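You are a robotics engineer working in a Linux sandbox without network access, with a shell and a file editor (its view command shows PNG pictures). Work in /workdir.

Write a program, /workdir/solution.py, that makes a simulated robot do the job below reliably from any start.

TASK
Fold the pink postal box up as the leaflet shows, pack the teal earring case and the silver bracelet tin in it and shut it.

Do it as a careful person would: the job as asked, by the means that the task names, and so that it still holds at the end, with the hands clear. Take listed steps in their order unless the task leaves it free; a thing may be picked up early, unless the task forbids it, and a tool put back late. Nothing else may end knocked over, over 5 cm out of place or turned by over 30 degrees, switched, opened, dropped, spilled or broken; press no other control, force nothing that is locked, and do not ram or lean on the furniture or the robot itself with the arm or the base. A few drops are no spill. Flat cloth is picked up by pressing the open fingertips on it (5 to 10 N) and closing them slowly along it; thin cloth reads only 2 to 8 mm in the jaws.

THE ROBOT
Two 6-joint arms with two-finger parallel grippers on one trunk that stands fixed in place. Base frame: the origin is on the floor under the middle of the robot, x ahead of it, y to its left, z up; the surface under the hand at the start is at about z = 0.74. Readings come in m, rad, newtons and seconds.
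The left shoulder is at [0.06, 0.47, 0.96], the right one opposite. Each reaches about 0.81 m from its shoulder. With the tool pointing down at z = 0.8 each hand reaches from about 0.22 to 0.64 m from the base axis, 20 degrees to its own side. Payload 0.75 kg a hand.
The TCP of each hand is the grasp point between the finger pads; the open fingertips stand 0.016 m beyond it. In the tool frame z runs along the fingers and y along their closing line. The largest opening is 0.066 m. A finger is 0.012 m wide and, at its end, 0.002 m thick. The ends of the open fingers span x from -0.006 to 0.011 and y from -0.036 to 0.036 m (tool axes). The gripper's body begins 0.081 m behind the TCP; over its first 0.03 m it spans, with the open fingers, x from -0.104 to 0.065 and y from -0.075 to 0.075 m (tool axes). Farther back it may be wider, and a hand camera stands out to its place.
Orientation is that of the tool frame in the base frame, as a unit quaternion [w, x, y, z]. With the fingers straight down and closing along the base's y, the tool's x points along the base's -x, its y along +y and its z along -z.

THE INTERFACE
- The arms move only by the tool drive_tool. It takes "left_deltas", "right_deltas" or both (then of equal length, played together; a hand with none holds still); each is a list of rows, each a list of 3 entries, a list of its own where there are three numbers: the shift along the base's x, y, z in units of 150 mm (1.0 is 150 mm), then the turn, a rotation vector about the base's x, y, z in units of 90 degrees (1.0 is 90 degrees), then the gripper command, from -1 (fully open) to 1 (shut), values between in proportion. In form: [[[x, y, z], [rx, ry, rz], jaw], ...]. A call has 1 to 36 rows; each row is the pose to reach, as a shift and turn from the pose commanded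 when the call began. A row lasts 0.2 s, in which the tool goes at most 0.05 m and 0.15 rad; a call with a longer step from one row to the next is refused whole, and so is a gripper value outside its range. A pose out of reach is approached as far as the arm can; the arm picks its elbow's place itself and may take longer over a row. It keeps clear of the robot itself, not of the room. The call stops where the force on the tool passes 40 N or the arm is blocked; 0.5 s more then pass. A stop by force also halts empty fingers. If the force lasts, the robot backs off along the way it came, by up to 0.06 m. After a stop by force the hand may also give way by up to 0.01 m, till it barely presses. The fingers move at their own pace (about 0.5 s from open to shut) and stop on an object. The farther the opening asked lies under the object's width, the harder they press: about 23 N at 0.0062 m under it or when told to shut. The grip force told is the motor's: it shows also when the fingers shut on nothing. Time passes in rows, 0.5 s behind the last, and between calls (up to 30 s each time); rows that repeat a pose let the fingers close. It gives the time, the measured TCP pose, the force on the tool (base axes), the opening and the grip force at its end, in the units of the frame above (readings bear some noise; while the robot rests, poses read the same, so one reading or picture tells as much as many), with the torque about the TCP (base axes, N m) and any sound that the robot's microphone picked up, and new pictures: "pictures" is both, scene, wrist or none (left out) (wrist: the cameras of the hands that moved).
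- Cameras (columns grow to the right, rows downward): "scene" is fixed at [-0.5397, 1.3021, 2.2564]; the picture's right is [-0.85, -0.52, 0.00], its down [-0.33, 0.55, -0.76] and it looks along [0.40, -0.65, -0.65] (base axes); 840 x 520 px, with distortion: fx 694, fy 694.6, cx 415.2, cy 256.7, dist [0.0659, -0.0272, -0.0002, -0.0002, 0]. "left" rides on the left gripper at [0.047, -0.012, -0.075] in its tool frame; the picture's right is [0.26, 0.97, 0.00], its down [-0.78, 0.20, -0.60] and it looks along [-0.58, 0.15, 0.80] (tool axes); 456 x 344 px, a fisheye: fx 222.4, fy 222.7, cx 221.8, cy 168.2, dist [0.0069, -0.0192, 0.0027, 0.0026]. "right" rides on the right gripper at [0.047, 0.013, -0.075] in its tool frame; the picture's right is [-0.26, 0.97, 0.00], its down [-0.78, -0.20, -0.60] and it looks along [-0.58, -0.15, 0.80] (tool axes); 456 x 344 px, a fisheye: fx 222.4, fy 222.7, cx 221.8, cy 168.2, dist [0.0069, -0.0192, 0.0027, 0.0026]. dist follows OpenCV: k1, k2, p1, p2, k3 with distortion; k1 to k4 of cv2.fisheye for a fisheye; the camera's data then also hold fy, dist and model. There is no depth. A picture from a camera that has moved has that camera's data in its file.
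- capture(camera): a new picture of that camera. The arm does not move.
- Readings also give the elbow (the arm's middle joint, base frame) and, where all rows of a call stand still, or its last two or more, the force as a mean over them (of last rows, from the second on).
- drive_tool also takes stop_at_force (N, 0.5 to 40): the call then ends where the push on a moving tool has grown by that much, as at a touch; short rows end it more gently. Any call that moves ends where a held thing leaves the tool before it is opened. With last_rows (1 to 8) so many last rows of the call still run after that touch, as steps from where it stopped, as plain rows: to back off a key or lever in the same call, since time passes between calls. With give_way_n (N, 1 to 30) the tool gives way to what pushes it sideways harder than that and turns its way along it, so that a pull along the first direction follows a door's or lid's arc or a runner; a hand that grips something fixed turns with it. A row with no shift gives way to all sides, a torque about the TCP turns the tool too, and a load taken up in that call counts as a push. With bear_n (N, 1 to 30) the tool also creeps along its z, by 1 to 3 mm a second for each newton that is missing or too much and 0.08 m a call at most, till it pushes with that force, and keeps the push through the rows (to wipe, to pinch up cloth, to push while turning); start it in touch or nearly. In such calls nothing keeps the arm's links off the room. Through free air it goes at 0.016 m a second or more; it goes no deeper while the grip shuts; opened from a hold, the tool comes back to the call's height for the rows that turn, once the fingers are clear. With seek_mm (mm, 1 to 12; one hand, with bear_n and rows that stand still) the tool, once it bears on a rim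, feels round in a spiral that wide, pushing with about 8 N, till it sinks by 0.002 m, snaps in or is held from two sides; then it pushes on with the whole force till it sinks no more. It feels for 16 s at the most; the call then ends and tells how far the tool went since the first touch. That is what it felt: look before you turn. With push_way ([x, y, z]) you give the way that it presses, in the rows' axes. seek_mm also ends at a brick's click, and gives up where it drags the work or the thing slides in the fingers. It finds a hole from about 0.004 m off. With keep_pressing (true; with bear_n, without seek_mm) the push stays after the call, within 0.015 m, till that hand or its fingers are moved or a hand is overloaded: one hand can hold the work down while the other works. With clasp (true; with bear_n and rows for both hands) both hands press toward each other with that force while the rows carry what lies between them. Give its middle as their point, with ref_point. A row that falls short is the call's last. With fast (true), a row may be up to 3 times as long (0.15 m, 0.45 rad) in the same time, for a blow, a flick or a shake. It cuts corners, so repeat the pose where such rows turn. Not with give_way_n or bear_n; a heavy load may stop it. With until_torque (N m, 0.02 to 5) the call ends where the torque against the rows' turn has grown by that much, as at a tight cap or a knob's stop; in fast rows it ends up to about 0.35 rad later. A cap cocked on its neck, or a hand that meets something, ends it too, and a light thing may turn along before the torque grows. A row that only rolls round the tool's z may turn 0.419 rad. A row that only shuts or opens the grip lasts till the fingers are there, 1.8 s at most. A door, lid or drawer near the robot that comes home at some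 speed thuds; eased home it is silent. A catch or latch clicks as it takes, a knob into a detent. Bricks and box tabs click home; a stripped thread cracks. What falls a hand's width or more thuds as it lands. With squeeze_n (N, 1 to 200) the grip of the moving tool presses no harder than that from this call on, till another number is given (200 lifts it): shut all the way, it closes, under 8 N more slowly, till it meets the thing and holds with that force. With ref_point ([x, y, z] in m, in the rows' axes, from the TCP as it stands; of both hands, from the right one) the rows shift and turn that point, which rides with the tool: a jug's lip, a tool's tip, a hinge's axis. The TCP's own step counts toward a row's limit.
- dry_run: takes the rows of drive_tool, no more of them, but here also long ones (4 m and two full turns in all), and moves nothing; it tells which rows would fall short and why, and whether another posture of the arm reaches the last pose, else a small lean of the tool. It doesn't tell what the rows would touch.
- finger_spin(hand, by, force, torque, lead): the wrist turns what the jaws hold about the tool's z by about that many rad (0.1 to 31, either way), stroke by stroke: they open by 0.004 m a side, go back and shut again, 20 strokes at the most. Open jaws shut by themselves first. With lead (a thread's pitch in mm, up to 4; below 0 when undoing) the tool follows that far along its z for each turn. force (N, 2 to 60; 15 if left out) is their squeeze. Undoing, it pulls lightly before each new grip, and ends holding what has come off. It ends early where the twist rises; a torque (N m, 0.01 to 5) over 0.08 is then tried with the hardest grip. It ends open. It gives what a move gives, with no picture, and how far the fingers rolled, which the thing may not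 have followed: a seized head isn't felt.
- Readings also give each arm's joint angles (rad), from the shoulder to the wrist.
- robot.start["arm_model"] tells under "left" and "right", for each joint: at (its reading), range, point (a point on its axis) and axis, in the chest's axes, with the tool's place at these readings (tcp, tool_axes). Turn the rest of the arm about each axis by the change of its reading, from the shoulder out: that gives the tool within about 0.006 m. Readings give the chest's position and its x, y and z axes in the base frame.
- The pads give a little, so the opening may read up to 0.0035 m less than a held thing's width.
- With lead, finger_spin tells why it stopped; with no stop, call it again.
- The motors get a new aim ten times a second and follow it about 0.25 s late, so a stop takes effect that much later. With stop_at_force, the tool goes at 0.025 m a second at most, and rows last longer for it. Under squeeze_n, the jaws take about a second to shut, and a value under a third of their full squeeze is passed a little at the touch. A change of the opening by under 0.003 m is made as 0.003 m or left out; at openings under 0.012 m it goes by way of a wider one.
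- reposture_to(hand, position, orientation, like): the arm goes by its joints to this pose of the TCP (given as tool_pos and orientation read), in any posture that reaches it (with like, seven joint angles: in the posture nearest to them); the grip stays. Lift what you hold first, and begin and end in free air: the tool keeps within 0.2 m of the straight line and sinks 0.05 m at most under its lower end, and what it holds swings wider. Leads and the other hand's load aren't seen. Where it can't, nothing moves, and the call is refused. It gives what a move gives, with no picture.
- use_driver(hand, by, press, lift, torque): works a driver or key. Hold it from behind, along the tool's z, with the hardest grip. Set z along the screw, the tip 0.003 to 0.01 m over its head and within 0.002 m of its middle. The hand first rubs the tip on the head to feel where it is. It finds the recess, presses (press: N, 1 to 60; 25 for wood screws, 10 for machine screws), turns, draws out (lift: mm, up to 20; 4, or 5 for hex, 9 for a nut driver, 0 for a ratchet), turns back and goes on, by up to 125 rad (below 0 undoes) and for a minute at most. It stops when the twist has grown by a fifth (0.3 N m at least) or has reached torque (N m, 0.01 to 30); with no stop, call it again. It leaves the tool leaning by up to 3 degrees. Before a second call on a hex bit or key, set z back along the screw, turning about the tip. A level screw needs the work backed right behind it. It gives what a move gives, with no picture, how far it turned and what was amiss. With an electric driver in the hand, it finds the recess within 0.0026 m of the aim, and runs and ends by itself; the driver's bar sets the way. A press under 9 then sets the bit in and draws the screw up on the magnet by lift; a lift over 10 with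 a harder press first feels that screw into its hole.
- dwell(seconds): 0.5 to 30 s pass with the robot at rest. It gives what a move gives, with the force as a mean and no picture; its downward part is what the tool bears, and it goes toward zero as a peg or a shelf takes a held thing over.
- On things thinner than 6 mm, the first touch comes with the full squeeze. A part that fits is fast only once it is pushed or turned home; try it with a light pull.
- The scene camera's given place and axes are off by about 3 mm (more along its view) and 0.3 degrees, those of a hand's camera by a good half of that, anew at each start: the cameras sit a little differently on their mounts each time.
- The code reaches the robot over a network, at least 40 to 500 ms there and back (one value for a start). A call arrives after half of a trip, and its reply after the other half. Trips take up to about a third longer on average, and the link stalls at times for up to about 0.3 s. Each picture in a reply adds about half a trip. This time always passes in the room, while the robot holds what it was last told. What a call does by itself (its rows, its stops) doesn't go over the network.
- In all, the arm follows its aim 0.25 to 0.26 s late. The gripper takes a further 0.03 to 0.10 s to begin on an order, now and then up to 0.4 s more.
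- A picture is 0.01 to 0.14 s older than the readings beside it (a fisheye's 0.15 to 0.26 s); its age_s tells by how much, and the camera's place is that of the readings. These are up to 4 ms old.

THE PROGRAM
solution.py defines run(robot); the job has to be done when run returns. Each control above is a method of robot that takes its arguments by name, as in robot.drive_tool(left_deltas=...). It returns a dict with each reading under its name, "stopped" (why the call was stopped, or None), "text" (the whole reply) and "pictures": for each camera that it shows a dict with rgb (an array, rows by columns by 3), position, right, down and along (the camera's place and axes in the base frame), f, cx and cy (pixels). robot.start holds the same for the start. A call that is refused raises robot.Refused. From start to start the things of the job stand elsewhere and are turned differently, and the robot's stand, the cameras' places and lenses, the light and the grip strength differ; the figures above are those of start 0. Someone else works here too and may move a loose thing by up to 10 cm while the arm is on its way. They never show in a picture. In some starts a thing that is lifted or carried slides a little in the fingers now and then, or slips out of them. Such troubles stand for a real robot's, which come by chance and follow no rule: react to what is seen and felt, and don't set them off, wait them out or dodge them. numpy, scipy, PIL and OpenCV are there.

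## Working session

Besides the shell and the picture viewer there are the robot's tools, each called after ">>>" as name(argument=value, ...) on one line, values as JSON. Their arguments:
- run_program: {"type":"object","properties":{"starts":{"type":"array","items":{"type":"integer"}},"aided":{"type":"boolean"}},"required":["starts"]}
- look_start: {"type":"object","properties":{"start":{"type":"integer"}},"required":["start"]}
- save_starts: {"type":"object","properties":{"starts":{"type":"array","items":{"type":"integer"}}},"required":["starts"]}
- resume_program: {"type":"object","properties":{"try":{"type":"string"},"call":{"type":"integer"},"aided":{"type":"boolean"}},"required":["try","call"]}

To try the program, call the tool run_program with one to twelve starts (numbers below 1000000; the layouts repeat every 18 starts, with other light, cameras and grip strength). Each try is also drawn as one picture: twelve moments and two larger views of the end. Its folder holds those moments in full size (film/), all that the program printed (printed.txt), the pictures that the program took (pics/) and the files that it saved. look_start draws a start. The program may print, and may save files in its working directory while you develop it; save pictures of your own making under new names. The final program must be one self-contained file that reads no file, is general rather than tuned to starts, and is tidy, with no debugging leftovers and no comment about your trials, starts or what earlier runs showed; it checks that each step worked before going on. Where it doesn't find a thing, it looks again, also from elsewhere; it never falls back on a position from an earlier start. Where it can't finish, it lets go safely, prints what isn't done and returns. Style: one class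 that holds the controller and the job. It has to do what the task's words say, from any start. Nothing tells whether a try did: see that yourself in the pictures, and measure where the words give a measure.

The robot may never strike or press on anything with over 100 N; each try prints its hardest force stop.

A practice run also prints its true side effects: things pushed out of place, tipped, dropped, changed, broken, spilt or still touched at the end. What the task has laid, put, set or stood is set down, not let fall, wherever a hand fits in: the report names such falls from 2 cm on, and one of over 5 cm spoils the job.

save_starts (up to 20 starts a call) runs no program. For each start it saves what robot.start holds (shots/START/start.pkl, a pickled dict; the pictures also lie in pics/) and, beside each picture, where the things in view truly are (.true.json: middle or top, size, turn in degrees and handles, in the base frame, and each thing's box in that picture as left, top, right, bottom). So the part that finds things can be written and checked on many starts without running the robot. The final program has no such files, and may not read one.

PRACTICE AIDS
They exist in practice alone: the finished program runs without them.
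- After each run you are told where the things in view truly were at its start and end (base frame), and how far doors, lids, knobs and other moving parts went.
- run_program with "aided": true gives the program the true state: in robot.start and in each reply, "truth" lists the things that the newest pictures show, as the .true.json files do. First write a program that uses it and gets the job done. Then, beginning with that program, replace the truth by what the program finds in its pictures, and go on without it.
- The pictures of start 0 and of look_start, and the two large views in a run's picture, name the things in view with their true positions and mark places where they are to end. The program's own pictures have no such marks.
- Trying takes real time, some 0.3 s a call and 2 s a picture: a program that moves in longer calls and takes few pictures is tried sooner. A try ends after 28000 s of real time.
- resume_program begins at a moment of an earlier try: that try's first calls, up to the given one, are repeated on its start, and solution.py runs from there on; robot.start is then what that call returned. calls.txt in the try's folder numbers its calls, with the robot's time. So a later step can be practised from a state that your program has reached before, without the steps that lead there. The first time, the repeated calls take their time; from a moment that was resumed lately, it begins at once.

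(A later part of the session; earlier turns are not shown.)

```bash
cd /workdir; cat src/d_fold.py
```

```text
    # ---------------------------------------------------------------- folding

    def run_stroke(self, h, ways, speed=.06, rest=2):
        """Follow ways of (pose, opening, push) that are given in the box frame."""
        return self.follow(h, [(self.box @ T, width, self.box[:3, :3] @ push) for T, width, push in ways], speed, rest)

    def stroke_task(self, stroke, ways, states, touching):
        rim = np.unique(np.concatenate([outline_points({**self.angles, **state}) for state in states]).round(3), axis=0)
        poses, widths, _ = zip(*ways)
        task = self.task(np.stack(poses, 1), stroke.costs, np.array(widths), states, touching)
        return task._replace(sweep=rim[rim[:, 2] > .012])

    def begin(self, stroke, marks, states, touching, spots, force=22, askew=0., later=()):
        """Plan a stroke, hold the box down with one hand, and bring the other over the first mark.
        The plan leaves room for the holding hand's later tasks."""
        def above():
            T, *rest = marks[0]()
            return raised(T, .07), *rest

        task = self.stroke_task(stroke, [mark() for mark in [above, *marks]], states[:1] + states, touching)
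        holds = self.holds(spots, states)
        along = apply(inv(stroke.frame) @ holds.paths[:, 0], EZ * TIP)[:, 1] / MM
        coupling = askew * (np.float32(along - stroke.grid[task.picks, :1]) / 35) ** 2
        plan = self.arrange(task, holds._replace(coupling=coupling), *later)
        h, stroke.pick = plan.hand, task.picks[plan.path]
        self.note('stroke', stroke.grid[stroke.pick], holds.paths[plan.others[0], 0])
        self.hold(OTHER[h], holds.paths[plan.others[0], 0], force)
        T, width, _ = above()
        self.travel(h, self.box @ T, width, pictures='wrist')
        self.look(h)
        return h

    def peak(self, name, angle, goal, first):
        """How far to bend a crease over: a second time by as much more as it sprang back too far."""
        return self.peaks[name] + np.clip((goal - angle) / .65, 0, 18) if name in self.peaks else first

    def bent(self, *names):
        return sum(self.angles[name] for name in names)

    def handles(self):
        """The walls that the box can be taken by."""
        return ['front'] if self.locked else [name for name in ('side+', 'side-') if self.angles[name] > 70]

    def carrying(self, way):
        """The task of sliding the box along a way: by a wall that stands or, while it is flat, under a fingertip."""
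        strokes = {wall: Stroke(CREASES[wall], (-30, 0, 30), (0, 10, -10)) for wall in self.handles()}
        out = {wall: -3.4 if wall == 'front' else 35 / np.tan(np.radians(self.angles[wall])) for wall in strokes}
        ways = [stroke.at(out[wall], 42, finger=0, depth=16)[0] for wall, stroke in strokes.items()]
        grips = self.task(np.concatenate(ways)[:, None], np.concatenate([stroke.costs for stroke in strokes.values()]),
                          np.array([.04]), [{}], .06) if ways else self.holds([(0, 30, 0)])
        return grips._replace(paths=inv(way[0]) @ way @ grips.paths, widths=np.resize(grips.widths, len(way)))

    def slide(self, way):
        task = self.carrying(way)
        plan = self.choose(self.box, task)
        h, path = plan.hand, task.paths[plan.path]
        self.note('slide', plan, gap(way[-1], way[0])[[0, 1, 5]])
        self.park(OTHER[h])
        if self.handles():
            self.travel(h, self.box @ raised(path[0], .06), .04, pictures='wrist')
            self.look(h)
            self.move(h, self.box @ path[0])
            self.settle(h, 2 * MM)
            self.move(h, self.box @ path[0], .1, 0., rest=4)
            path = raised(self.box @ path, .002)
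            self.follow(h, [(T, 0., np.zeros(3)) for T in path], .07)
            self.box = way[-1]
            self.follow(h, [(T, .04, np.zeros(3)) for T in (path[-1], path[-1], raised(path[-1], .07))], .1)
        else:
            self.hold(h, path[0], 10)
            self.follow(h, [(T, 0., -10 * EZ) for T in self.box @ path], .05)
            self.box = way[-1]
        self.inspect(.012)
        if self.handles() and np.linalg.norm(gap(self.box, way[-1]) * np.repeat([1, .15], 3)) > .025:
            self.barred.append(way[-1])

    def tip(self, h, stroke):
        """Where the working fingertip is, in mm out from the stroke's crease and up."""
        T = inv(self.box @ stroke.frame) @ self.tool(h)
        return (T[:3, 3] - by_tip(np.zeros(3), T[:3, :3], stroke.y)[:3, 3])[::2] / MM

    def lift_edge(self, h, stroke, edge, peak, room, force):
        """Set a fingertip down beside the edge of flat card, push on that edge and take it up by friction."""
        stroke.offset = np.zeros(2)
        self.run_stroke(h, [stroke.at(edge + room, 8)])
        self.settle(h)
        self.run_stroke(h, [stroke.at(edge + room, -1.5), stroke.at(edge + room, -1.5, push=(0, -4))], .02, 3)
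        stroke.offset[1] = np.clip(self.tip(h, stroke)[1] + 1.5, -2.5, 2.5)
        self.run_stroke(h, [stroke.at(edge, -1.5, push=(-force, -2))], .01, 3)
        stroke.offset[0] = np.clip(self.tip(h, stroke)[0] + 1 - edge, -4, 4)
        self.note('edge', stroke.offset.round(1), force)
        rise = [stroke.arc(a, edge, force + a / 30, min(a / 6, 2.2), 1.5) for a in np.linspace(0, peak, 16)]
        self.run_stroke(h, rise, .04, 0)
        self.show('lift', h, stroke.y)
        self.run_stroke(h, [stroke.arc(peak, edge + 20), stroke.arc(20, edge + 24)])

    def prise(self, h, stroke, names, length, peak):
        """Lift flat card till it stays up far enough for a finger to get under it."""
        for room, force, more in ((5, 9, 0), (8, 12, 3), (5, 7, 6), (7, 10, 10)):
            if self.bent(*names) < 12:
                self.loose.update({name: (0, 60 / len(names)) for name in names})
                self.angles.update({name: peak / 3 / len(names) for name in names})
                self.lift_edge(h, stroke, length, peak + more, room, force)
                self.look(h)
        if self.bent(*names) < 12:
            raise Stuck('the card does not come up')

    def fold_flap(self, name, stations, spots, goal, first):
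        """Fold a flap over so far that it springs back to the goal."""
        length, start = OUTLINES[name][:, 0].max() / MM, self.angles[name]
        stroke, peak = Stroke(CREASES[name], stations, (10, 17, 3)), self.peak(name, start, goal, first)
        angles = np.maximum([0, 45, 90, (90 + peak) / 2, peak], start - 42)
        marks = [partial(stroke.arc, a, length - 12 if a > angles[0] else length + 18) for a in angles]
        h = self.begin(stroke, marks, [{name: max(a, start)} for a in angles], .08, spots, 26, len(stations) > 1)
        self.prise(h, stroke, [name], length, 75)
        low = max(self.angles[name] - 42, 3)
        self.loose[name] = (0, 110)
        self.loose.update({ear: (-45, 0) for ear in LINKS if PANELS[ear][0] == name and 'ear' in ear})
        under = [stroke.arc(low + a, length - depth) for a, depth in ((0, 3), (10, 7), (22, 11), (36, 15))]
        self.run_stroke(h, [stroke.arc(low, length + 12)])
        self.run_stroke(h, under, .04, 0)
        over, lead = [stroke.arc(a, length - 12) for a in np.linspace(low + 47, peak, 8)], 0
        self.run_stroke(h, over, .08, 6)
        for _ in range(6):
            out, up = self.tip(h, stroke) - stroke.offset
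            reached = np.degrees(np.arctan2(up, out)) % 360 + 1.5
            self.note('reached', round(reached), round(lead), fmt(self.now[h + '_contact_force']))
            self.show('over', h, stroke.y)
            if reached > peak - 1.5 or lead == 30 or np.linalg.norm(self.now[h + '_contact_force']) > 22:
                break
            lead = min(lead + .9 * (peak - reached), lead + 8, 30)
            self.run_stroke(h, [stroke.arc(peak + lead, length - 12)], .08, 6)
        if reached < peak - 3:
            self.call('dwell', seconds=20)      # a crease also sets with time
        self.peaks[name], self.angles[name] = reached, goal
        away = [stroke.arc(50, length + 20), stroke.arc(70, length + 60)]
        self.run_stroke(h, [stroke.arc(peak + lead, length - 12)] * 8 + over[::-1] + away, .12, 0)

    def fold_ear(self, name, goal, first):
        """Grip an ear from above and turn it about its crease till it lies on its side wall."""
        wall = PANELS[name][0]
        stroke = Stroke(panel_frames({**self.angles, name: 0})[name], (0,), (0,), (-24, -16, -8, 0, 8, 16))
        up = np.sign(stroke.frame[2, 1])

        def grip(angle, width=0., height=0., side=self.angles[wall]):
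            _, _, lean, flip = stroke.grid[stroke.pick].T
            R = turn(EZ, up * lean) @ turn(EX, 90 * up) @ turn(EZ, 90 + 90 * flip)
            T = pose(np.array([40, up * (8 + height), 0]) * MM - R @ TIP_MIDDLE, R)
            return panel_frames({wall: side, name: angle})[name] @ T, width * MM, np.zeros(3)

        start = self.angles[name]
        peak = self.peak(name, start, goal, first)
        angles = np.linspace(start, peak, 6)
        marks = [partial(grip, a, 36 * (a == start)) for a in angles] + [partial(grip, goal, 20, 60)]
        spots = [(x, y, 0) for x in (-50, -25, 0, 25, 50) for y in (-30, 0, 30)]
        h = self.begin(stroke, marks, [{name: a} for a in [*angles, goal]], .06, spots, 16)
        self.loose[name] = (start, 110)
        self.run_stroke(h, [grip(start, 36, 30), grip(start, 36)], .1)
        self.settle(h, 2 * MM)
        self.run_stroke(h, [grip(start)], .1, 4)
        self.show('grip', h)
        over = [grip(a, side=min(self.angles[wall], 88)) for a in np.linspace(start, peak, 12)]
        self.run_stroke(h, over[:7], .1, 0)
        for _ in range(2):
            self.run_stroke(h, over[7:], .1, 10)
            self.show('over', h)
            self.run_stroke(h, over[:6:-1], .1, 0)
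        self.peaks[name], self.angles[name] = peak, goal
        self.run_stroke(h, [grip(goal + 4, side=93)], .1)
        self.run_stroke(h, [grip(goal + 4, 20, up, 91) for up in (0, 60)], .1, 0)

    def lift_inner(self):
        """Lift the inner wall's edge off the table; it bends at the two creases of the wall's top."""
        stroke = Stroke(CREASES['top'] @ pose(3.5 * MM * EX), (-8, 0, 8), (10, 17, 3))
        marks = [partial(stroke.arc, 0, 78), partial(stroke.arc, 66, 66)]
        h = self.begin(stroke, marks, [{}, {'top': 66}], .08, FLOOR_BACK, 26, 1)
        self.prise(h, stroke, ['top', 'inner'], 59.6, 66)

    def presses(self):
        """Ways to press on the front wall's top; the soft arm is commanded well below it."""
        task = self.holds(WALL_TOP, [ROLLED], .062)
        paths = pose(.7 * (-.0575 - apply(task.paths, TIP_MIDDLE)) * EY) @ task.paths
        return task._replace(paths=np.concatenate([raised(paths, -.05), paths], 1), widths=np.zeros(2))

    @staticmethod
    def front_stroke():
        """Poses across the front wall in which a leaning finger's flank stays between the side walls."""
        stroke = Stroke(CREASES['front'], (-30, -15, 0, 15, 30), (0,), (-30, -20, -10, 0, 10, 20, 30))
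        stroke.costs += (np.maximum(0, np.abs(stroke.grid[:, 0] + 1.85 * stroke.grid[:, 2]) - 76) / 6) ** 2
        return stroke

    def roll_front(self):
        """Push the front wall upright, roll the inner wall over the ears and pinch it to the slots."""
        stroke = self.front_stroke()

        def behind(angle, radius, ramp, width):
            """Way with the inner fingertip on a circle round the front wall's crease."""
            a = np.radians(angle)
            return stroke.at(radius * np.cos(a), radius * np.sin(a), ramp, width, finger=-1)

        if self.bent('front', 'top', 'inner') < 85:
            bent = self.bent('top', 'inner')
            low, reach = max(self.angles['front'] + bent / 2 - 9, 2), 120 * np.cos(np.radians(bent + 15) / 2) - 13
            under = ((0, 30, 37), (1, 11, 37), (8, 4, 39))
            rise = np.linspace((low + 20, reach - 2), (100, reach - 13), 7)
            lead = [partial(behind, low + a, reach + r, ramp, 0) for a, r, ramp in under]
            lead += [partial(behind, a, r, 44, np.clip(a - 30, 0, 48)) for a, r in rise]
            lead += [partial(stroke.at, -24, 86, 42, 48, finger=-1)]
            states, marks = [{}, {'front': 50}, {'front': 90}], lead[:1] + lead[5::4]
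        else:
            lead = [partial(stroke.at, *p) for p in (
                (115, 30, 45, 56), (52, 29, 45, 58), (42, 31, 45, 52), (33, 36, 45, 46), (18, 45, 42, 48))]
            states, marks = [{}, {'front': 55}, {'front': 60}], lead[:1] + lead[1::2]
        roll = [partial(stroke.at, 2, *p) for p in ((47, 35, 50), (48, 35, 39), (52, 38, 26), (43, 36, 25, (0, -6)),
                                                    (35, 35, 25, (0, -8)), (24, 18, 28), (8, 0, 28))]
        states += [{'front': 90, 'top': top, 'inner': inner} for top, inner in ((25, 45), (45, 45), (90, 45), (90, 70))]
        presses = self.presses()
        h = self.begin(stroke, marks + roll[::2], states, .085, FLOOR_BACK, later=[presses])
        self.loose.update(front=(0, 90), inner=(10, 90), top=(10, 90))
        self.run_stroke(h, [lead[0]()])
        self.settle(h, 2 * MM)
        for way in lead[1:] + roll:
            self.run_stroke(h, [way()], .05, 1)
            self.show('roll', h, stroke.y)
        self.lock_tabs(h, stroke, presses)

    def pinch_front(self):
        """Take up an inner wall that stays rolled in but is not locked."""
        stroke, presses = self.front_stroke(), self.presses()
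        marks = [partial(stroke.at, 14, up, 0, 40) for up in (45, 10)]
        h = self.begin(stroke, marks + [partial(stroke.at, 70, 60, 40)], [{}, {}], .085, FLOOR_BACK, later=[presses])
        self.run_stroke(h, [mark() for mark in marks])
        self.lock_tabs(h, stroke, presses)

    def lock_tabs(self, h, stroke, presses):
        """Hand h pinches the inner wall to the front wall, and the other presses it home. A wall that is not locked
        springs up between the fingers, so the box is held down again before they leave it."""
        g = OTHER[h]
        hold = inv(self.box) @ self.true_pose(g, self.aim[g])
        self.loose = {}
        self.angles.update(ROLLED)
        for width in (7, 0, 0):
            if self.now[h + '_grip_width'] > .0105:
                self.run_stroke(h, [stroke.at(2, 8, 0, 24), stroke.at(-3.4, 15, 0, width, (0, 3))], .03, 4)
                self.show('pinch', h)
        self.run_stroke(h, [stroke.at(-3.4, 14, 0, self.width[h] / MM)], .03, 3)
        if self.now[h + '_grip_width'] < .012:
            self.push[h] = -EZ / 2
            try:
                self.press_wall(h, stroke, presses)
            except Stuck as trouble:
                print(f'pressing the inner wall home: {trouble}')
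                self.stand()
                self.push[h] = -EZ / 2
                self.back_off(g)
        if self.clicks > 1:
            self.locked = ROLLED
        else:
            self.loose.update(front=(40, 90), inner=(10, 90), top=(10, 90))
            if not self.held[g]:
                self.hold(g, hold, 22)
        away = ((4, 16, 0, 28), (4, 32, 2, 52), (6, 46, 19, 60), (30, 50, 40, 66), (70, 60, 40, 66), (75, 110, 30, 66))
        self.run_stroke(h, [stroke.at(*p) for p in away], .07, 0)

    def press_wall(self, h, stroke, presses):
        """Press on the top of the wall that hand h pinches till both tabs click; h sweeps them across their slots."""
        g, pinch = OTHER[h], self.width[h] / MM
        here = Task((inv(self.box) @ self.tool(h))[None, None], np.zeros(1), np.full(1, .01), None, [h])
        plan = self.choose(self.box, here, presses)
        U = presses.paths[plan.others[0], -1]
        self.note('stroke', [plan.cost], U)
        self.travel(g, raised(self.box @ U, .06), 0., pictures='wrist')
        self.look(g)
        for shift in (0, 2, -2):
            T = self.box @ pose(shift * MM * EY) @ U
            self.move(g, raised(T, .008))
            self.settle(g)
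            for forces in ((6, 11, 16), (22,), (28,)):
                if self.bear_down(g, T, forces) and self.clicks < 2:
                    for width in (15, pinch):
                        self.run_stroke(h, [stroke.at(-3.4, 14, 0, width)], .1, 4)
                        self.show('sweep', h)
            self.bear_down(g, T, (34,))
            self.follow(g, [(raised(T, up), 0., np.zeros(3)) for up in (.002, .012)], .05)
            if self.clicks > 1:
                break
        self.move(g, raised(T, .08))

    def bear_down(self, h, T, forces):
        """Press harder and harder till the tabs are home; False if the finger slips off."""
        floor = T[2, 3] - .007
        for force in forces:
            if self.clicks < 2 and np.linalg.norm(self.now[h + '_contact_force']) < 30 and self.tool(h)[2, 3] > floor:
                self.move(h, T, .02, push=-force * EZ)
                self.show('pinch', h)
        return self.tool(h)[2, 3] > floor

    def raise_back(self):
        """Grip the lid's flap and pull the back wall upright by it."""
        stroke = Stroke(CREASES['back'], (-20, 0, 20), (0,), (-25, -12, 0, 12, 25))
        flap = self.angles['flap']

        def grip(back, width=0., up=0.):
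            a, bent = np.radians(back), flap + 15 - back / 2
            return stroke.at(171.3 * np.cos(a), 171.3 * np.sin(a), 90 - back - bent, width, finger=0, depth=-16 - up)

        marks = (0, 30, 55, 78)
        h = self.begin(stroke, [lambda a=a: grip(a, 50 * (a == 0)) for a in marks], [{'back': a} for a in marks], .08,
                       [(x, y, 0) for x in (-30, 0, 30) for y in (-10, 10)], 16)
        self.loose.update(back=(0, 50), lid=(0, 20), flap=(30, 70))
        self.run_stroke(h, [grip(0, 50, 45), grip(0, 50)], .1)
        self.settle(h, 2 * MM)
        self.run_stroke(h, [grip(0)], .1, 4)
        self.run_stroke(h, [grip(a) for a in np.linspace(0, 80, 12)], .08, 8)
        self.show('up', h)
        self.run_stroke(h, [grip(a) for a in np.linspace(70, 38, 4)], .08, 0)
        self.run_stroke(h, [grip(38, 30), grip(38, 30, 60)], .1, 0)
        self.angles['back'] = 28.
```

```bash
cd /workdir; cat src/e_pack.py src/e_shut.py src/f_job.py src/z_run.py
```

```text
    # ---------------------------------------------------------------- packing

    def ground(self, P):
        """Height of what lies under points: the box's floor, the pad or the desk."""
        on = [(np.abs(apply(inv(T), P))[..., :2] < half).all(-1)
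              for T, half in ((self.box, (.085, .06)), (self.pad, np.divide(PAD[:2], 2)))]
        return TABLE + np.select(on, (CARD, PAD[2]), 0)

    def locate(self, name, view, span):
        """Take an item's pose from a view, if it shows there."""
        (yaws, looks), T = ITEMS[name], self.items.get(name, self.pad)
        for reach, cell in ((span, .002), (.014, .0008)):
            top = self.ground(T[:3, 3]) + ITEM_HEIGHT
            T, contrast = match([view], [(quality, top, pieces) for quality, pieces in looks], T[:2, 3], reach,
                                np.radians(yaws), cell, .004)
        self.note('locate', name, view, T, contrast)
        if contrast < .37 or any(np.linalg.norm((self.box @ U - T)[:2, 3]) < .035 for U in self.packed.values()):
            return False
        self.items[name], half = raised(T, self.ground(T[:3, 3]) - TABLE), ITEM_WIDTH / 2 * (EX + EY)
        self.blocks[name] = self.items[name], -half, half + ITEM_HEIGHT * EZ
        return True

    def find(self, name):
        """Look for an item where it was last, then round that place from farther off; returns the view of it."""
        last = self.items.get(name, self.pad)[:3, 3]
        around = [(.28, last + reach * way) for reach in (.09, .2) for way in CIRCLE[::6]]
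        for distance, target in [(.22, last), (.32, last), *around]:
            spots = self.viewpoints(apply(inv(self.box), target), (distance,))
            eyes = apply(self.box @ spots.paths[:, 0], self.mount['left'][:3, 3])
            slant = np.linalg.norm((eyes - target)[:, :2], axis=1)
            plan = self.choose(self.box, spots._replace(costs=spots.costs + (3 * slant / distance) ** 2))
            if plan.cost < 12:
                self.travel(plan.hand, self.box @ spots.paths[plan.path, 0], OPEN, pictures='wrist')
                view = self.view(plan.hand)
                if self.locate(name, view, .3):
                    return view
        raise Stuck(f'the {name} is not to be seen')

    def handling(self, places, grips, costs, touching):
        """Task of coming down with each of the grips on each of the places (item poses in the box frame)."""
        T = (places[:, None] @ grips).reshape(-1, 4, 4)
        return self.task(np.stack([raised(T, .07), T], 1), costs.ravel(), np.full(2, OPEN), [{}, {}], touching)

    def pack(self, name):
        """Set an item down on the box's floor. One that is gripped more aslant than the box allows
        comes down on an edge and turns flat between the fingers."""
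        T, low, high = self.blocks['pad']
        self.blocks['pad'] = T, low - .01 * EZ, np.r_[high[:2], -.005]      # sunk: it bars the box, not the fingers
        if self.stowed(name):
            return
        del self.blocks[name]
        x, y, _ = (inv(self.box) @ self.items[name])[:3, 3]
        if abs(x) < .075 and abs(y) < .05:
            side = np.sign(next((-T[0, 3] for T in self.packed.values()), x))
            return self.drag(np.array([x, y, 0]), np.array([side * BERTH, .003, 0]))
        lean, ramp = np.array(list(product(range(-50, 51, 10), (0, -7, 7)))).T
        grips = by_tip(EZ * (3 + np.abs(ramp[:, None]) / 2) * MM, turn(EX, ramp) @ DOWN @ turn(EY, lean))
        turns = pose(R=turn(EZ, np.arange(0, 360, 90 if len(ITEMS[name][0]) > 1 else 15)))
        slant = (lean / 50) ** 2 + (ramp / 5) ** 2
        take = self.handling(inv(self.box) @ self.items[name] @ turns, grips, np.zeros((len(turns), len(grips))), .02)
        h = self.choose(self.box, take).hand
        effort = np.full((len(turns), len(grips)), 99.)
        order, cost = self.ranked(h, self.box, take)
        effort.flat[take.picks[order]] = cost
        change = effort.min(0) + ((lean[:, None] - lean) / 17) ** 2 + 99 * (ramp[:, None] != ramp)
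        taken = [T[0, 3] for T in self.packed.values()]
        beside = [-np.sign(x) * np.clip(ITEM_WIDTH + .011 - abs(x), BERTH, .046) for x in taken]
        places = np.array([pose((x, .003, CARD), turn(EZ, yaw)) for yaw in (0, 180) for x in beside or (-BERTH, BERTH)])
        put = self.handling(places, grips, np.tile(change.min(1) + slant, (len(places), 1)), .02)
        put = put._replace(hands=[h], costs=put.costs - put.costs.min())
        path = self.arrange(put).path
        place, j = divmod(put.picks[path], len(grips))
        x = places[place, 0, 3]
        k = change[j].argmin()
        self.note('pack', h, lean[k], lean[j], ramp[k], effort.min(0)[k])
        if effort[:, k].min() > 12:
            raise Stuck(f'the {name} is out of reach')
        self.park(OTHER[h])
        self.take(h, name, turns[effort[:, k].argmin()] @ grips[k])
        self.travel(h, self.box @ raised(put.paths[path, 1], .11), pictures='wrist')
        self.look(h)
        inward = self.box[:3, 0] * (np.sign(x) * BERTH - x)
        self.set_down(h, self.box @ put.paths[path, 1], grips[j], abs(lean[k] - lean[j]), inward)
        self.stowed(name)

    def drag(self, start, goal):
        """Draw an item that lies in the box to its place, under a fingertip."""
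        task = self.holds([(*(start + .012 * unit(goal - start))[:2] / MM, 0)], height=CARD + ITEM_HEIGHT)
        paths = np.concatenate([task.paths, pose(goal - start) @ task.paths], 1)
        task, presses = self.task(paths, task.costs, np.zeros(2), [{}, {}], .012), self.presses()
        plan = self.arrange(task, presses)
        self.hold(OTHER[plan.hand], presses.paths[plan.others[0], -1], 9)
        self.hold(plan.hand, task.paths[plan.path, 0], 4)
        self.show('drag', plan.hand)
        self.run_stroke(plan.hand, [(task.paths[plan.path, 1], 0., 2 * unit(goal - start) - 4 * EZ)], .02)
        self.show('drag', plan.hand)

    def stowed(self, name):
        """Look for an item, and count it as packed if it lies on the box's floor, clear of wings and flap."""
        view = self.find(name)
        if np.linalg.norm((self.items[name] - self.box)[:2, 3]) < .08:
            self.look(view.hand)
        else:
            for other in ITEMS.keys() - {name, *self.packed}:
                self.locate(other, view, .3)
        T = inv(self.box) @ self.items[name]
        if (np.abs(T[:2, 3] - (0, .006)) < (.041, .021)).all():
            self.packed[name] = T
            del self.blocks[name]
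        return name in self.packed

    def take(self, h, name, grip):
        """Look at an item from just above it, grip it and lift it."""
        before = self.items[name]
        self.travel(h, raised(before @ grip @ pose(-.035 * EZ), .04), OPEN, pictures='wrist')
        seen = self.locate(name, self.view(h), .05)
        self.blocks.pop(name, None)
        off = gap(self.items[name], before)
        off[5] = (off[5] + np.pi / 4) % (np.pi / 2) - np.pi / 4
        if not seen or np.linalg.norm(off[:2]) > .02 or abs(off[5]) > .25:
            raise Stuck(f'the {name} is not where it was')
        T = shifted(before, off) @ grip
        self.move(h, raised(T, .025))
        self.settle(h)
        self.move(h, T, .04)
        self.settle(h, 2 * MM, 1)
        self.move(h, T, .3, 0., rest=5)
        self.show('grip', h)
        if abs(self.now[h + '_grip_width'] - ITEM_WIDTH) > .008:
            raise Stuck(f'the {name} is not in the fingers')
        self.load = Load(h, name, T, grip)
        self.move(h, raised(T, .04))

    def set_down(self, h, T, grip, tilt=0, shift=np.zeros(3)):
        """Lower the load to the hand pose T, press it flat, shift it just above the ground and let it go."""
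        self.move(h, raised(T, .012 + ITEM_WIDTH * np.sin(np.radians(tilt)) / 2))
        self.settle(h)
        if self.now[h + '_grip_width'] < ITEM_WIDTH - .012:
            raise Stuck(f'the {self.load.name} has slipped out')
        self.move(h, T, .02, push=(0, 0, -3 - tilt / 6), rest=4)
        if np.linalg.norm(shift) > .002:
            ways, T = (raised(T, .003), pose(shift) @ raised(T, .003)), pose(shift) @ T
            self.follow(h, [(U, 0., np.zeros(3)) for U in ways] + [(T, 0., -2 * EZ)], .02, 3)
        self.show('down', h)
        self.items[self.load.name], self.load = T @ inv(grip), None
        self.move(h, T, .3, self.now[h + '_grip_width'] + .008, rest=4)
        self.show('free', h)
        self.move(h, raised(T, .11))

    def put_back(self):
        """Set what a hand still holds down where it was taken; what has fallen is sought under the hand."""
        h, name, source, grip = self.load
        if self.now[h + '_grip_width'] > ITEM_WIDTH - .012:
            self.move(h, raised(self.tool(h), .03), width=0.)
            self.travel(h, raised(source, .05))
            self.set_down(h, source, grip)
        else:
            self.items[name], self.load = slid(self.tool(h) @ inv(grip)), None
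            self.move(h, raised(self.tool(h), .08), width=OPEN)

    # ---------------------------------------------------------------- shutting

    def touch(self, stroke, name, s, ramp, width=0., force=0., **angles):
        """Way with a fingertip on a panel's outer face, s mm from its crease, when the box has these angles."""
        F = inv(stroke.frame) @ panel_frames({**self.angles, **angles})[name]
        out, _, up = apply(F, np.array([s, 0, -1.5 if width else -3]) * MM) / MM
        return stroke.at(out, up, ramp, width, force * F[:3:2, 2], -1)

    def press_on(self, ways, speed=.06):
        """Each hand goes to its way against a spring, and beyond it by nearly as much as it is held back now."""
        tracks = {}
        for h, (T, width, push) in ways.items():
            held = np.clip(.85 * (self.true_pose(h, self.aim[h]) - self.tool(h))[:3, 3], -.018, .018)
            steps = self.line(h, [(pose(held) @ self.box @ T, width, self.box[:3, :3] @ push)], speed)
            tracks[h] = steps + steps[-1:] * 2
        self.play(tracks)
        self.note('lack', *[h[0] + fmt((T - inv(self.box) @ self.tool(h))[:3, 3] / MM) for h, (T, *_) in ways.items()])
        self.show('push', h)

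    def shut(self):
        """One hand pushes the lid over and backs the box; the other tucks the flap in and presses the lid home."""
        pusher = Stroke(CREASES['back'], (-15, 0, 15), (0,), range(-30, 31, 10))
        tucker = Stroke(CREASES['front'], (-15, 0, 15), (0, -8, 8))
        on_lid, on_flap, tucker.width = partial(self.touch, pusher, 'lid'), partial(self.touch, tucker, 'flap'), 0.

        def cup(lid):
            """One finger on the lid and the other behind the upright back wall."""
            span = (50 * np.cos(np.radians(lid)) + 10, 50 * np.sin(np.radians(lid)) + 1.5)
            return on_lid(50, np.degrees(np.arctan2(*span)), np.hypot(*span), 4, back=90, lid=lid)

        back, lid, flap = (self.angles[name] for name in ('back', 'lid', 'flap'))
        states = [{'back': max(b, back), 'lid': min(max(l, lid), 50)} for b, l in ((45, 0), (60, 2), (75, 4), (88, 20))]

        def over():
            under = on_lid(110, 55, 20, back=back - 12)
            return [(under[0] @ pose(-.06 * EZ), *under[1:]), under, on_lid(92, 55, 20, back=back - 8)] + [
                on_lid(max(s - .85 * lid, 15), *way, **state)
                for (s, *way), state in zip(((80, 55, 20), (60, 55, 30, 1), (52, 58, 45, 2), (50, 60, 56, 4)), states)]

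        half, home = {'back': 90, 'lid': 54}, {'back': 90, 'lid': 70, 'flap': 106}
        aside, aloft = partial(tucker.at, 55, 65, 45), partial(tucker.at, 60, 130, 30)
        push = self.stroke_task(pusher, over() + [cup(54), cup(70)], [{}] * 3 + states + [half, home], .1)
        ways = tucker.at(3, 50, 50), aside(), aloft(), on_flap(44, 35, **half, flap=flap - 12), on_flap(36, 35, **home)
        tuck = self.stroke_task(tucker, ways, [half] * 4 + [home, {'back': 90, 'lid': 38}], .03)
        askew = pusher.grid[push.picks, :1] + tucker.grid[tuck.picks, 0]
        plan = self.arrange(push, tuck._replace(coupling=(askew / 10) ** 2))
        h, g = plan.hand, OTHER[plan.hand]
        pusher.pick, tucker.pick = push.picks[plan.path], tuck.picks[plan.others[0]]
        self.note('shut', h, pusher.grid[pusher.pick], tucker.grid[tucker.pick])

        self.travel(g, self.box @ tucker.at(45, 110, 30)[0], OPEN, pictures='wrist')
        self.look(g)
        self.run_stroke(g, [tucker.at(20, 50, 50), tucker.at(4, 50, 50)], .1)
        self.settle(g, 2 * MM)
        self.push[g] = self.box[:3, 1] / 2
        self.travel(h, self.box @ over()[0][0], .02)
        self.loose.update(back=(60, 90), lid=(20, 65), flap=(flap - 20, flap + 5))
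        self.run_stroke(h, over()[1:4], rest=0)
        for way in over()[4:] + [cup(a) for a in (29, 38, 46) if a > lid] + [cup(54)] * 2:
            self.press_on({g: tucker.at(1.5, 50, 50), h: way})
        self.angles.update(back=89., lid=52.)
        self.run_stroke(g, [tucker.at(20, 50, 50)], .015, 0)
        self.show('free', h)
        self.run_stroke(g, [aside(), aloft()], .1, 0)
        for bent in (107, 111, 115):
            self.inspect(.006, [g])
            if self.angles['back'] < 80 or self.angles['lid'] < 33:
                raise Stuck('the lid does not come over')
            if self.angles['lid'] < 61:
                self.travel(g, self.box @ raised(on_flap(44, 35)[0], .04), 0.)
                self.run_stroke(g, [on_flap(44, 35, flap=self.angles['flap'] - 12)])
                self.settle(g)
                for r, force, a in ((44, 1, 62), (42, 2, 85), (38, 3, bent)):
                    self.press_on({g: on_flap(r, 35, 0, force, flap=a)}, .04)
            else:
                self.travel(g, self.box @ tucker.at(40, 90, 35)[0], 0.)
                self.run_stroke(g, [tucker.at(10, 72, 35), on_flap(36, 35, 0, 3, flap=bent)], .04)
            self.loose.update(back=(85, 90), lid=(62, 78), flap=(55, 105))
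            for lid in [a for a in (46, 52, 57, 62, 68, 73) if a > self.angles['lid']]:
                self.press_on({h: cup(lid), g: on_flap(min(38, 168 - 2 * lid), 35, 0, 3, lid=lid, flap=bent)})
            self.angles.update(lid=72., flap=100.)
            self.run_stroke(g, [tucker.at(30, 85, 35), aloft()], .08, 0)
            self.inspect(.006, [g])
            if self.angles['flap'] > 71 and self.bent('back', 'lid') > 153:
                break
            self.loose.update(back=(85, 90), lid=(40, 65), flap=(55, 75))
            self.press_on({h: cup(52)}, .04)
        else:
            raise Stuck('the flap does not go in')
        self.loose.update(back=(85, 90), lid=(55, 95), flap=(40, 100))
        self.travel(g, self.box @ tucker.at(-22, 135, 30)[0], 0.)
        tucker.ramp = 30.
        self.press_home(g, tucker)
        self.show('down', g)
        self.run_stroke(h, [on_lid(55, 40, 60, back=70, lid=60), on_lid(100, 40, 60, back=55, lid=55)], .08, 0)
        self.run_stroke(g, [tucker.at(-22, 70), tucker.at(-10, 130)], .05, 0)

    def press_home(self, h, stroke):
        """Press the lid down a little at a time, but not against something that holds it back."""
        self.run_stroke(h, [stroke.at(-22, 95)], rest=0)
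        for up, force, rest in ((72, 2, 2), (64, 3, 2), (59, 4, 2), (53, 6, 12)):
            self.run_stroke(h, [stroke.at(-22, up, push=(0, -force))], .03, rest)
            self.note('lag', up, round(self.tip(h, stroke)[1] - up), fmt(self.now[h + '_contact_force']))
            if self.tip(h, stroke)[1] > up + 9:
                break
        self.angles.update(lid=92., flap=86.)

    def press_lid(self):
        """Press home a lid whose flap is in."""
        stroke = Stroke(CREASES['front'], (-15, 0, 15), (10, 25, -5))
        task = self.stroke_task(stroke, [stroke.at(-22, up, width=0) for up in (110, 55)], [{}, {'lid': 90}], .03)
        plan = self.arrange(task)
        h, stroke.pick, stroke.width = plan.hand, task.picks[plan.path], 0.
        self.travel(h, self.box @ stroke.at(-22, 135)[0], 0.)
        self.loose.update(back=(60, 90), lid=(55, 95))
        self.press_home(h, stroke)
        self.run_stroke(h, [stroke.at(-22, 70), stroke.at(-22, 130)], .05, 0)

    # ---------------------------------------------------------------- the job

    def stand(self):
        """Take the poses that the hands have come to as their commands."""
        with suppress(Stuck):
            self.sync({h: self.ik(h, self.reading(h)) for h in HANDS})

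    def back_off(self, h):
        """Draw a hand back along its fingers or, where that has no room, another way."""
        T, g, width = self.tool(h), OTHER[h], min(self.now[h + '_grip_width'] * 1.5 + .012, OPEN)
        shifts = [.08 * EZ, *(.05 * CIRCLE[::3] + .06 * EZ), *(.06 * CIRCLE[::3])]
        paths = pose([(.01 * EZ - .04 * T[:3, 2], .06 * (EZ - T[:3, 2]))] + [(d / 3, d) for d in shifts]) @ T
        P, r = self.balls(h, paths, width)
        card = card_clearance(apply(inv(self.box), P), r, self.angles)
        crowding = self.crowding(h, paths.reshape(-1, 1, 4, 4), width, g, self.tool(g)[None], self.width[g])
        cost = (np.maximum(0, .015 - self.room_clearance(P, r)) / .01) ** 2 + (np.maximum(0, -card) / .02) ** 2 \
            + crowding.reshape(-1, 2) / 2 + np.minimum(self.posture_cost(self.ik(h, paths)) / 5, 3)
        cost = cost.sum(1) + np.repeat([0, .5, 1, 2], [1, 1, 8, 8])
        for i in np.argsort(cost)[:3]:
            self.note('off', h, i, cost.round(1))
            with suppress(Stuck):
                return self.follow(h, [(U, width, np.zeros(3)) for U in (T, T, *paths[i])])
            self.stand()

    def recover(self):
        """After a stop: draw both hands back from the card and from each other, and make their commands known again."""
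        self.stand()
        with suppress(Stuck):
            for h in filter(self.held.get, HANDS):
                self.move(h, self.tool(h), push=-12 * EZ)
        for h in sorted(HANDS, key=lambda h: (self.held[h], -self.tool(h)[2, 3])):
            self.held[h] = False
            if self.load and self.load.hand == h:
                self.put_back()
            else:
                self.back_off(h)
        self.sync(dict(self.aim))

    def attempt(self, what, action):
        """Whether an action ran to its end; if not, the hands are free again."""
        try:
            action()
            return True
        except Stuck as trouble:
            print(f'{what}: {trouble}')
        for h in HANDS:
            self.mishaps[h].append(inv(self.box) @ self.tool(h))
        for _ in range(3):
            try:
                self.recover()
                return False
            except Stuck as trouble:
                print(f'drawing back: {trouble}')
        raise Stuck('the hands do not come free')

    def achieve(self, what, done, action, tries=5):
        """Do a step, and do it again until it is seen to have worked."""
        self.mishaps = {h: [] for h in HANDS}
        for _ in range(tries):
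            if done():
                return
            self.note('step', what)
            self.former = dict(self.angles)
            self.attempt(what, action)
            if not any(self.attempt('looking at the box', self.inspect) for _ in range(3)):
                raise Stuck('the box cannot be made out')
        if not done():
            raise Stuck(f'{what} did not work')

    def steps(self):
        """The leaflet's steps: what is to be done, the test of it, and the action."""
        def reaches(least, *names):
            return lambda: self.bent(*names) >= least

        far = sorted(((1, '+'), (-1, '-')), key=lambda side: -side[0] * self.box[0, 0])
        for k, mark in far:
            spots = [(-k * x, y, 0) for x in (5, 30, 55) for y in (-40, -20, 0, 20, 40)]
            yield 'raising a side', reaches(84.5, 'side' + mark), \
                partial(self.fold_flap, 'side' + mark, (-40, -20, 0, 20, 40), spots, 89, 153)
        for _, mark in far[::-1]:
            for ear, least, goal, first in (('back ear', 82, 90, 163), ('front ear', 78, 85, 155)):
                yield 'turning an ear in', reaches(least, ear + mark), partial(self.fold_ear, ear + mark, goal, first)
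        lifted, rolled = (reaches(least, 'front', 'top', 'inner') for least in (11, 255))
        yield 'lifting the inner wall', lifted, self.lift_inner
        yield 'locking the inner wall', lambda: bool(self.locked), \
            lambda: self.pinch_front() if rolled() else self.roll_front() if lifted() else self.lift_inner()
        for k, mark in far:
            spots = [(-k * x, y, 0) for x in (-10, 20, 50) for y in (140, 160, 180, 200, 220)]
            yield 'raising a wing', reaches(88, 'wing' + mark), \
                partial(self.fold_flap, 'wing' + mark, [20 * k], spots, 95, 167)
        spots = [(x, y, 0) for x in (-30, 0, 30) for y in (135, 150, 165)]
        yield 'raising the flap', reaches(42, 'flap'), \
            partial(self.fold_flap, 'flap', (-30, -15, 0, 15, 30), spots, 52, 104)
        yield 'raising the back wall', reaches(15, 'back'), self.raise_back
        for name in ITEMS:
            yield 'packing the ' + name, partial(self.packed.__contains__, name), partial(self.pack, name)
        tucked, home = (reaches(least, 'back', 'lid') for least in (160, 176))
        yield 'shutting the lid', home, lambda: self.press_lid() if tucked() else self.shut()

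    def work(self):
        undone = [('finding the blank',), ('folding, packing and shutting the box',)]
        try:
            if not any(self.attempt('finding the blank', self.survey) for _ in range(3)):
                raise Stuck('the blank is not found')
            undone = list(self.steps())
            while undone:
                self.achieve(*undone[0])
                del undone[0]
            print('The box is folded, packed and shut.')
        except Stuck as trouble:
            print(f'Given up: {trouble}. Not done:', ', '.join(step[0] for step in undone))
        for clear in [self.recover] * bool(undone) + [partial(self.park, h) for h in HANDS]:
            try:
                clear()
            except Stuck as trouble:
                print(f'drawing back: {trouble}')


def run(robot):
    BoxPacker(robot).work()
```

```bash
cd /workdir; cat dev/dev2.py; cat dev/off.py; cat d.sh s.sh e.sh; ls; ls dev
```

```text
import sys, pickle, os, glob, time, copy
SRC=''.join(open(f).read() for f in sorted(glob.glob('/workdir/src/[a-y]_*.py')))
_p=f'/tmp/_all_{os.getpid()}.py'; open(_p,'w').write(SRC)
exec(compile(SRC,_p,'exec'))
sys.path.insert(0,'/workdir/dev')
np.set_printoptions(suppress=True,precision=3,linewidth=200)
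TN={'back wall':'back','front wall':'front','left side':'side-','right side':'side+','wall top':'top','inner wall':'inner','left back ear':'back ear-','right back ear':'back ear+','left front ear':'front ear-','right front ear':'front ear+','lid':'lid','lid flap':'flap','left lid wing':'wing-','right lid wing':'wing+'}
AB={'back ear-':'eB-','back ear+':'eB+','front ear-':'eF-','front ear+':'eF+','side-':'s-','side+':'s+','wing-':'w-','wing+':'w+'}
def flat_pose(x,y,yaw): return pose((x,y,TABLE),rot(EZ*yaw))
def fmt(v,n=0): return ','.join(f'{x:.{n}f}' for x in v)
class Dev(BoxPacker):
    """truth is only printed, never used"""
    quiet=True; tpose=None; stepno=0
    def __init__(s,robot):
        s.log=[('start',{},robot.start,None)]; s.ncall=0; s.states={}; s.fits=[]; s.shown={}; s.t0=time.time()
        if robot.start.get('t',1)==0: super().__init__(robot)
        else: s.robot=robot; s.now=robot.start
        s.T={}; s.tang={}; s.upd(robot.start); s.out=open('detail.txt','w')
    def p(s,*a): print(*a,file=s.out,flush=True)
    def upd(s,r):
        if r.get('truth'):
            s.seen={}
            for t in r['truth']:
                n=t['name'].replace('pink postal box','').strip(); s.T[n]=t
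                if n in TN: s.tang[TN[n]]=t['now']; s.seen[TN[n]]=t
            if len(s.seen)>=3: s.tpose=s.fitbox()
    def titems(s):
        return {k:pose(np.array(s.T[n]['centre'])-EZ*.009,turn(EZ,s.T[n]['yaw'])) for k,n in (('case','teal earring case'),('tin','silver bracelet tin'))}
    def fitbox(s):
        F=panel_frames(s.tang); A=np.array([F[n][:3,3] for n in s.seen]); B=np.array([t['pivot'] for t in s.seen.values()])
        a,b=A.mean(0),B.mean(0); A=A-a; B=B-b
        yaw=np.arctan2((A[:,0]*B[:,1]-A[:,1]*B[:,0]).sum(),(A[:,:2]*B[:,:2]).sum())
        p=b-rot(EZ*yaw)@a
        return flat_pose(p[0],p[1],yaw)
    def call(s,name,**k):
        r=super().call(name,**k); s.ncall+=1; s.upd(r)
        for l in r.get('text','').split('\n'):
            if l and "stops so far" not in l and not l.startswith(('left_','right_','chest','t:','left joints','right joints')) and name!='capture': s.p('   >>',s.ncall,l[:150])
        s.log.append((name,{},{k:v for k,v in r.items() if k not in('pictures','truth')},dict(cmd=dict(s.cmd),tool={h:s.tool(h) for h in HANDS},box=s.box,tpose=s.tpose,tang=dict(s.tang),angles=dict(s.angles),n=s.ncall)))
        return r
    def save(s):
        s.states[s.ncall]=pickle.dumps({k:v for k,v in s.__dict__.items() if k not in('robot','log','states','sightings','lens','out','fits','t0')})
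    def back(s,run,call,start=None):
        f=glob.glob(f'/workdir/runs/{run:03d}_start'+('*' if start is None else str(start)))[0]
        st=pickle.load(open(f+'/states.pkl','rb')); s.__dict__.update(pickle.loads(st[call])); s.now={k:v for k,v in s.now.items() if k!='pictures'}
        s.lens={h:s.unpack(v) for h,v in st['lens'].items()}; s.sightings=[]; s.__dict__.setdefault('packed',{}); s.__dict__.setdefault('barred',[]); s.bounds=np.maximum(s.limits[:, 0] + .02, [-9, -9, BEND + .3, -9, .15, -9]), s.limits[:, 1] - .02; s.__dict__.setdefault('mishaps',{h:[] for h in HANDS}); s.__dict__.setdefault('former',dict(s.angles)); s.__dict__.setdefault('locked',{n:89.6 for n in LINKS if n.startswith(('front','top','inner','side')) and s.clicks>1}); s.angles.update(s.locked)
        for v in s.lens.values(): v.cover=v.hidden
    def auto(s,*cands):
        t=s.now['t']
        for run,start,call in cands:
            st=pickle.load(open(glob.glob(f'/workdir/runs/{run:03d}_start{start}')[0]+'/states.pkl','rb'))
            if abs(pickle.loads(st[call])['now']['t']-t)<1.5 and np.allclose(pickle.loads(st[call])['now']['left_tool_pos'],s.now['left_tool_pos'],atol=2e-3): return s.back(run,call,start)
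        raise Exception(f'no state at t={t}')
    @staticmethod
    def pack_view(v): return (v.pic,v.T,v.hand,v.q,v.hidden)
    @staticmethod
    def unpack(p):
        v=View(*p[:4]); v.hidden=p[4]; v.cover|=v.hidden; return v
    def dump(s):
        for e in s.log[1:]: e[2].pop('pictures',None); e[2].pop('truth',None)
        s.states['lens']={h:s.pack_view(v) for h,v in s.lens.items()}
        pickle.dump((s.log,s.mount),open('log.pkl','wb')); pickle.dump(s.states,open('states.pkl','wb')); pickle.dump(s.fits,open('fits.pkl','wb'))
    def perr(s,B):
        if s.tpose is None: return ''
        d=gap(inv(s.tpose)@B,np.eye(4)); return f'{fmt(d[:3]*1e3)},{np.degrees(d[5]):.1f}'
    def note(s,what,*a):
        n=f'#{s.ncall}'
        if what=='step': s.save(); s.p(f'== {a[0]} {n} t={s.now["t"]:.0f} real={time.time()-s.t0:.0f}')
        elif what=='plan': s.p(f'plan {a[0].hand} {a[0].cost:.1f} at {fmt(s.box[:2,3],2)},{np.degrees(heading(s.box))%360:.0f}')
        elif what=='stroke': s.p(f'  stroke {fmt(a[0])} hold {fmt(apply(a[1],EZ*TIP)[:2]*1e3)} z {fmt(a[1][:3,2],1)}')
        elif what=='slide': s.p(f'slide {n} {a[0].hand} {a[0].cost:.1f} by {fmt(a[1][:2],2)},{np.degrees(a[1][2]):.0f}')
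        elif what=='route':
            if a[0]>1.5: s.p(f'  route {n} cost {a[0]:.1f} lack {fmt(a[1]*1e3)}')
        elif what=='sight': s.p(f'  sight {a[0].hand[0]} {a[1].share:.2f} {a[1].count}'); s.fits.append(dict(what=what,n=s.ncall,views=[s.pack_view(a[0])],fit=a[1]._asdict(),tpose=s.tpose,tang=dict(s.tang)))
        elif what=='still': s.p('still',np.array(a[0])*1e3,''.join(a[1]))
        elif what=='calib': s.p(f'calib {n} rms {np.sqrt(np.mean(a[0]**2)):.2f} box {s.perr(s.box)}',*[h[0]+' '+fmt(np.degrees(s.calib[h][:6]),1) for h in HANDS])
        elif what=='marks': s.p(f'pad {fmt(a[0][:2,3],3)} {a[1]:.2f} leaflet {fmt(a[2][:2,3],3)},{np.degrees(heading(a[2])):.0f} {a[3]:.2f}')
        elif what in('look','inspect'):
            V,f=a; B=V[0].T@inv(f.cameras[0])@f.box if what=='look' else f.box
            ang=' '.join(f'{AB.get(k,k)}={v:.0f}'+(f'({s.tang[k]:.0f})' if k in s.tang else '')+('!' if abs(v-s.tang.get(k,v))>4 else '') for k,v in f.angles.items() if k in s.loose or what=='inspect' and abs(v-s.tang.get(k,v))>2.5)
            s.p(f'  {what} {n} {V[0].hand[0] if what=="look" else ""} sh {f.share:.2f} n {f.count} err {s.perr(B)} {ang}')
            s.fits.append(dict(what=what,n=s.ncall,views=[s.pack_view(v) for v in V],fit=f._asdict(),tpose=s.tpose,tang=dict(s.tang),box=s.box,angles=dict(s.angles),loose=dict(s.loose)))
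        elif what=='locate':
            t=s.T.get({'earring case':'teal earring case','bracelet tin':'silver bracelet tin'}[a[0]])
            s.p(f'  locate {n} {a[0][-4:]} {a[3]:.2f} at {fmt(a[2][:2,3],3)}',f"err {fmt((a[2][:2,3]-t['centre'][:2])*1e3)},{(np.degrees(heading(a[2]))-t['yaw']+45)%90-45:.0f}" if t else '')
            s.fits.append(dict(what=what,n=s.ncall,name=a[0],views=[s.pack_view(a[1])],T=a[2],contrast=a[3],truth=t))
        else: s.p(what,n,*a)
    def recover(s):
        import traceback; s.p('RECOVER',s.ncall,sys.exc_info()[1],[x.name for x in traceback.extract_tb(sys.exc_info()[2])[1:]]); super().recover()
    def show(s,label,h=None,y=0,cam=None):
        if s.quiet is True or s.quiet and label not in s.quiet or s.tpose is None: return
        for c in (cam or h or 'scene').split(): s.call('capture',camera=c)
        b=s.T.get('',{})
        txt=f"    {label:6s}#{s.ncall} box {s.perr(s.box)}"+(f" t{b['tilt']}" if b.get('tilt') else '')+' '+' '.join(f'{AB.get(k,k)}={v:.0f}' for k,v in s.tang.items() if abs(v-s.shown.get(k,0))>.8)
        s.shown.update({k:v for k,v in s.tang.items() if abs(v-s.shown.get(k,0))>.8})
        if h:
            T=inv(s.tpose)@s.tool(h); x=(4.5-5.5*np.tanh(8*T[2,0]))*MM
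            txt+=f" | {h[0]} {fmt(apply(T,[x,y,TIP])*1000,1)} F {fmt(s.box[:3,:3].T@s.now[h+'_contact_force'])} w{s.now[h+'_grip_width']*1000:.0f}"
        s.p(txt)
    def work(s):
        super().work(); s.save(); s.p('END',s.ncall,'t',s.now['t'],'real',round(time.time()-s.t0))
    def go(s,first=0,last=99,tries=5):
        for k,step in enumerate(s.steps()):
            if first<=k<=last: s.stepno=k; s.achieve(*step,tries=tries)
        s.save(); s.p('END',s.ncall,'t',s.now['t'],'real',round(time.time()-s.t0))
def main(robot,f):
    s=Dev(robot)
    try: f(s)
    except Stuck as e:
        import traceback; s.p('STUCK',s.ncall,e,[(x.name,x.lineno) for x in traceback.extract_tb(e.__traceback__)[2:]]); print('STUCK',e)
    finally: s.dump()
_back=Dev.back
def _b(s,*a):
    _back(s,*a); s.blocks.setdefault('pad',(s.pad,np.r_[-.054,-.094,-.02],np.r_[.054,.094,-.005]))
Dev.back=_b
from dev2 import *
def restore(run,call,start):
    class R: start={'t':1}
    os.chdir('/tmp'); s=Dev(R); s.back(run,call,start); s.out=sys.stdout; return s
#!/bin/bash
# d.sh RUN [START] : detail of a run
d=$(ls -d /workdir/runs/$(printf %03d $1)_start${2:-*} | head -1); cut -c1-${W:-175} $d/detail.txt; tail -n 6 $d/printed.txt | cut -c1-200
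#!/bin/bash
for d in runs/$(printf %03d $1)_start*; do f=$d/detail.txt; echo "${d##*start}: $(grep '^==' $f | awk '{printf "%s ", substr($2,1,2) substr($4,1,2)}' | tr ' ' '\n' | uniq -c | awk '{printf "%s%s ",$2,$1}')| plans $(grep '^plan' $f | awk '$3>3{printf "%s ", $3}')| slides $(grep -c '^slide' $f) | $(grep END $f)"; done
#!/bin/bash
# e.sh RUN START FROMPATTERN [N lines]
./d.sh $1 $2 | grep -v "sight\|^wary\|^edge" | sed 's/top=90(8.)! inner=\(89\|90\)(9.)!//' | sed -n "/$3/,\$p" | head -${4:-60} | cut -c1-${W:-150}
bak
d.sh
dev
e.sh
pics
runs
s.sh
shots
snaps
solution.py
src
start0
__pycache__
_all.py
a1.py
a2.py
a3.py
a4.py
a5.py
a6.py
a7.py
a8.py
assemble.py
base0.py
ck.py
core.py
dev2.py
dev_solution.py
devbase.py
e1.py
e2.py
ed.py
ev.py
ew.py
f1.py
f2.py
f3.py
f4.py
fit0.py
fo.py
fs.py
fv.py
i1.py
it.py
jt.py
kin.py
land.pkl
layouts.pkl
lk.py
off.py
ov.py
p1.py
pb.py
pl.py
q.py
q2.py
s1.py
s2.py
s3.py
s4.py
sh.py
sviews.pkl
t1.py
t2.py
t3.py
t4.py
tg.py
tin.py
tin2.py
tl.py
tq.py
tr.py
trace.py
unused.py
util.py
viz.py
w1.py
w2.py
xl.py
```

```bash
cd /workdir; ./d.sh 106 78 | head -80
```

```text
  sight l 0.27 26
  sight r 0.38 18
  sight l 0.09 15
  sight r 0.13 13
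  sight l 0.12 17
  sight r 0.17 18
  sight l 0.20 19
  sight r 0.32 25
calib #6 rms nan box -34,8,0,-33.5 l 0.0,0.0,0.0,0.0,0.0,0.0 r 0.0,0.0,0.0,0.0,0.0,0.0
pad 0.615,-0.160 0.41 leaflet 0.648,0.294,-48 0.46
  sight l 0.26 41
  sight l 0.16 22
  sight l 0.18 24
  sight l 0.21 34
  sight l 0.11 10
  sight l 0.15 16
  sight l 0.35 59
  sight r 0.12 13
  sight r 0.10 14
  sight r 0.14 14
  sight r 0.20 23
  sight r 0.13 21
  sight r 0.11 13
  sight r 0.11 15
  sight l 0.23 34
  sight l 0.12 11
  sight l 0.22 34
  sight l 0.10 8
  sight l 0.24 28
  sight l 0.14 15
  sight l 0.32 59
  sight r 0.16 19
  sight r 0.09 9
  sight r 0.30 37
  sight r 0.13 9
  sight r 0.19 22
  sight r 0.21 27
  sight r 0.09 13
  sight l 0.21 32
  sight l 0.12 11
  sight l 0.19 30
  sight l 0.10 8
  sight l 0.25 28
  sight l 0.14 15
  sight l 0.34 62
  sight r 0.15 19
  sight r 0.12 15
  sight r 0.26 33
  sight r 0.13 9
  sight r 0.19 21
  sight r 0.19 26
  sight r 0.07 10
RECOVER 60 None []
off #62 right 0 [0.5 0.5 1.  1.  1.  1.  1.  1.  1.  1.  2.  2.  2.  2.  2.  2.  2.  2. ]
off #63 left 1 [0.5 0.5 1.  1.  1.  1.  1.  1.  1.  1.  2.  2.  2.  2.  2.  2.  2.  2. ]
  sight l 0.28 27
  sight r 0.38 18
  sight l 0.09 14
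  sight r 0.15 17
  sight l 0.13 18
  sight r 0.26 32
  sight l 0.18 17
  sight r 0.32 25
calib #72 rms nan box -34,8,0,-33.5 l 0.0,0.0,0.0,0.0,0.0,0.0 r 0.0,0.0,0.0,0.0,0.0,0.0
pad 0.620,-0.160 0.40 leaflet 0.648,0.294,-48 0.46
  sight l 0.18 22
  sight l 0.14 23
  sight l 0.13 12
  sight l 0.20 32
  sight l 0.17 17
  sight l 0.16 15
  sight l 0.31 56
  sight r 0.05 7
  sight r 0.19 17
  sight r 0.11 17
  sight r 0.12 19
  sight r 0.04 4
  sight r 0.13 18
  sight r 0.10 13
  sight l 0.17 24
```

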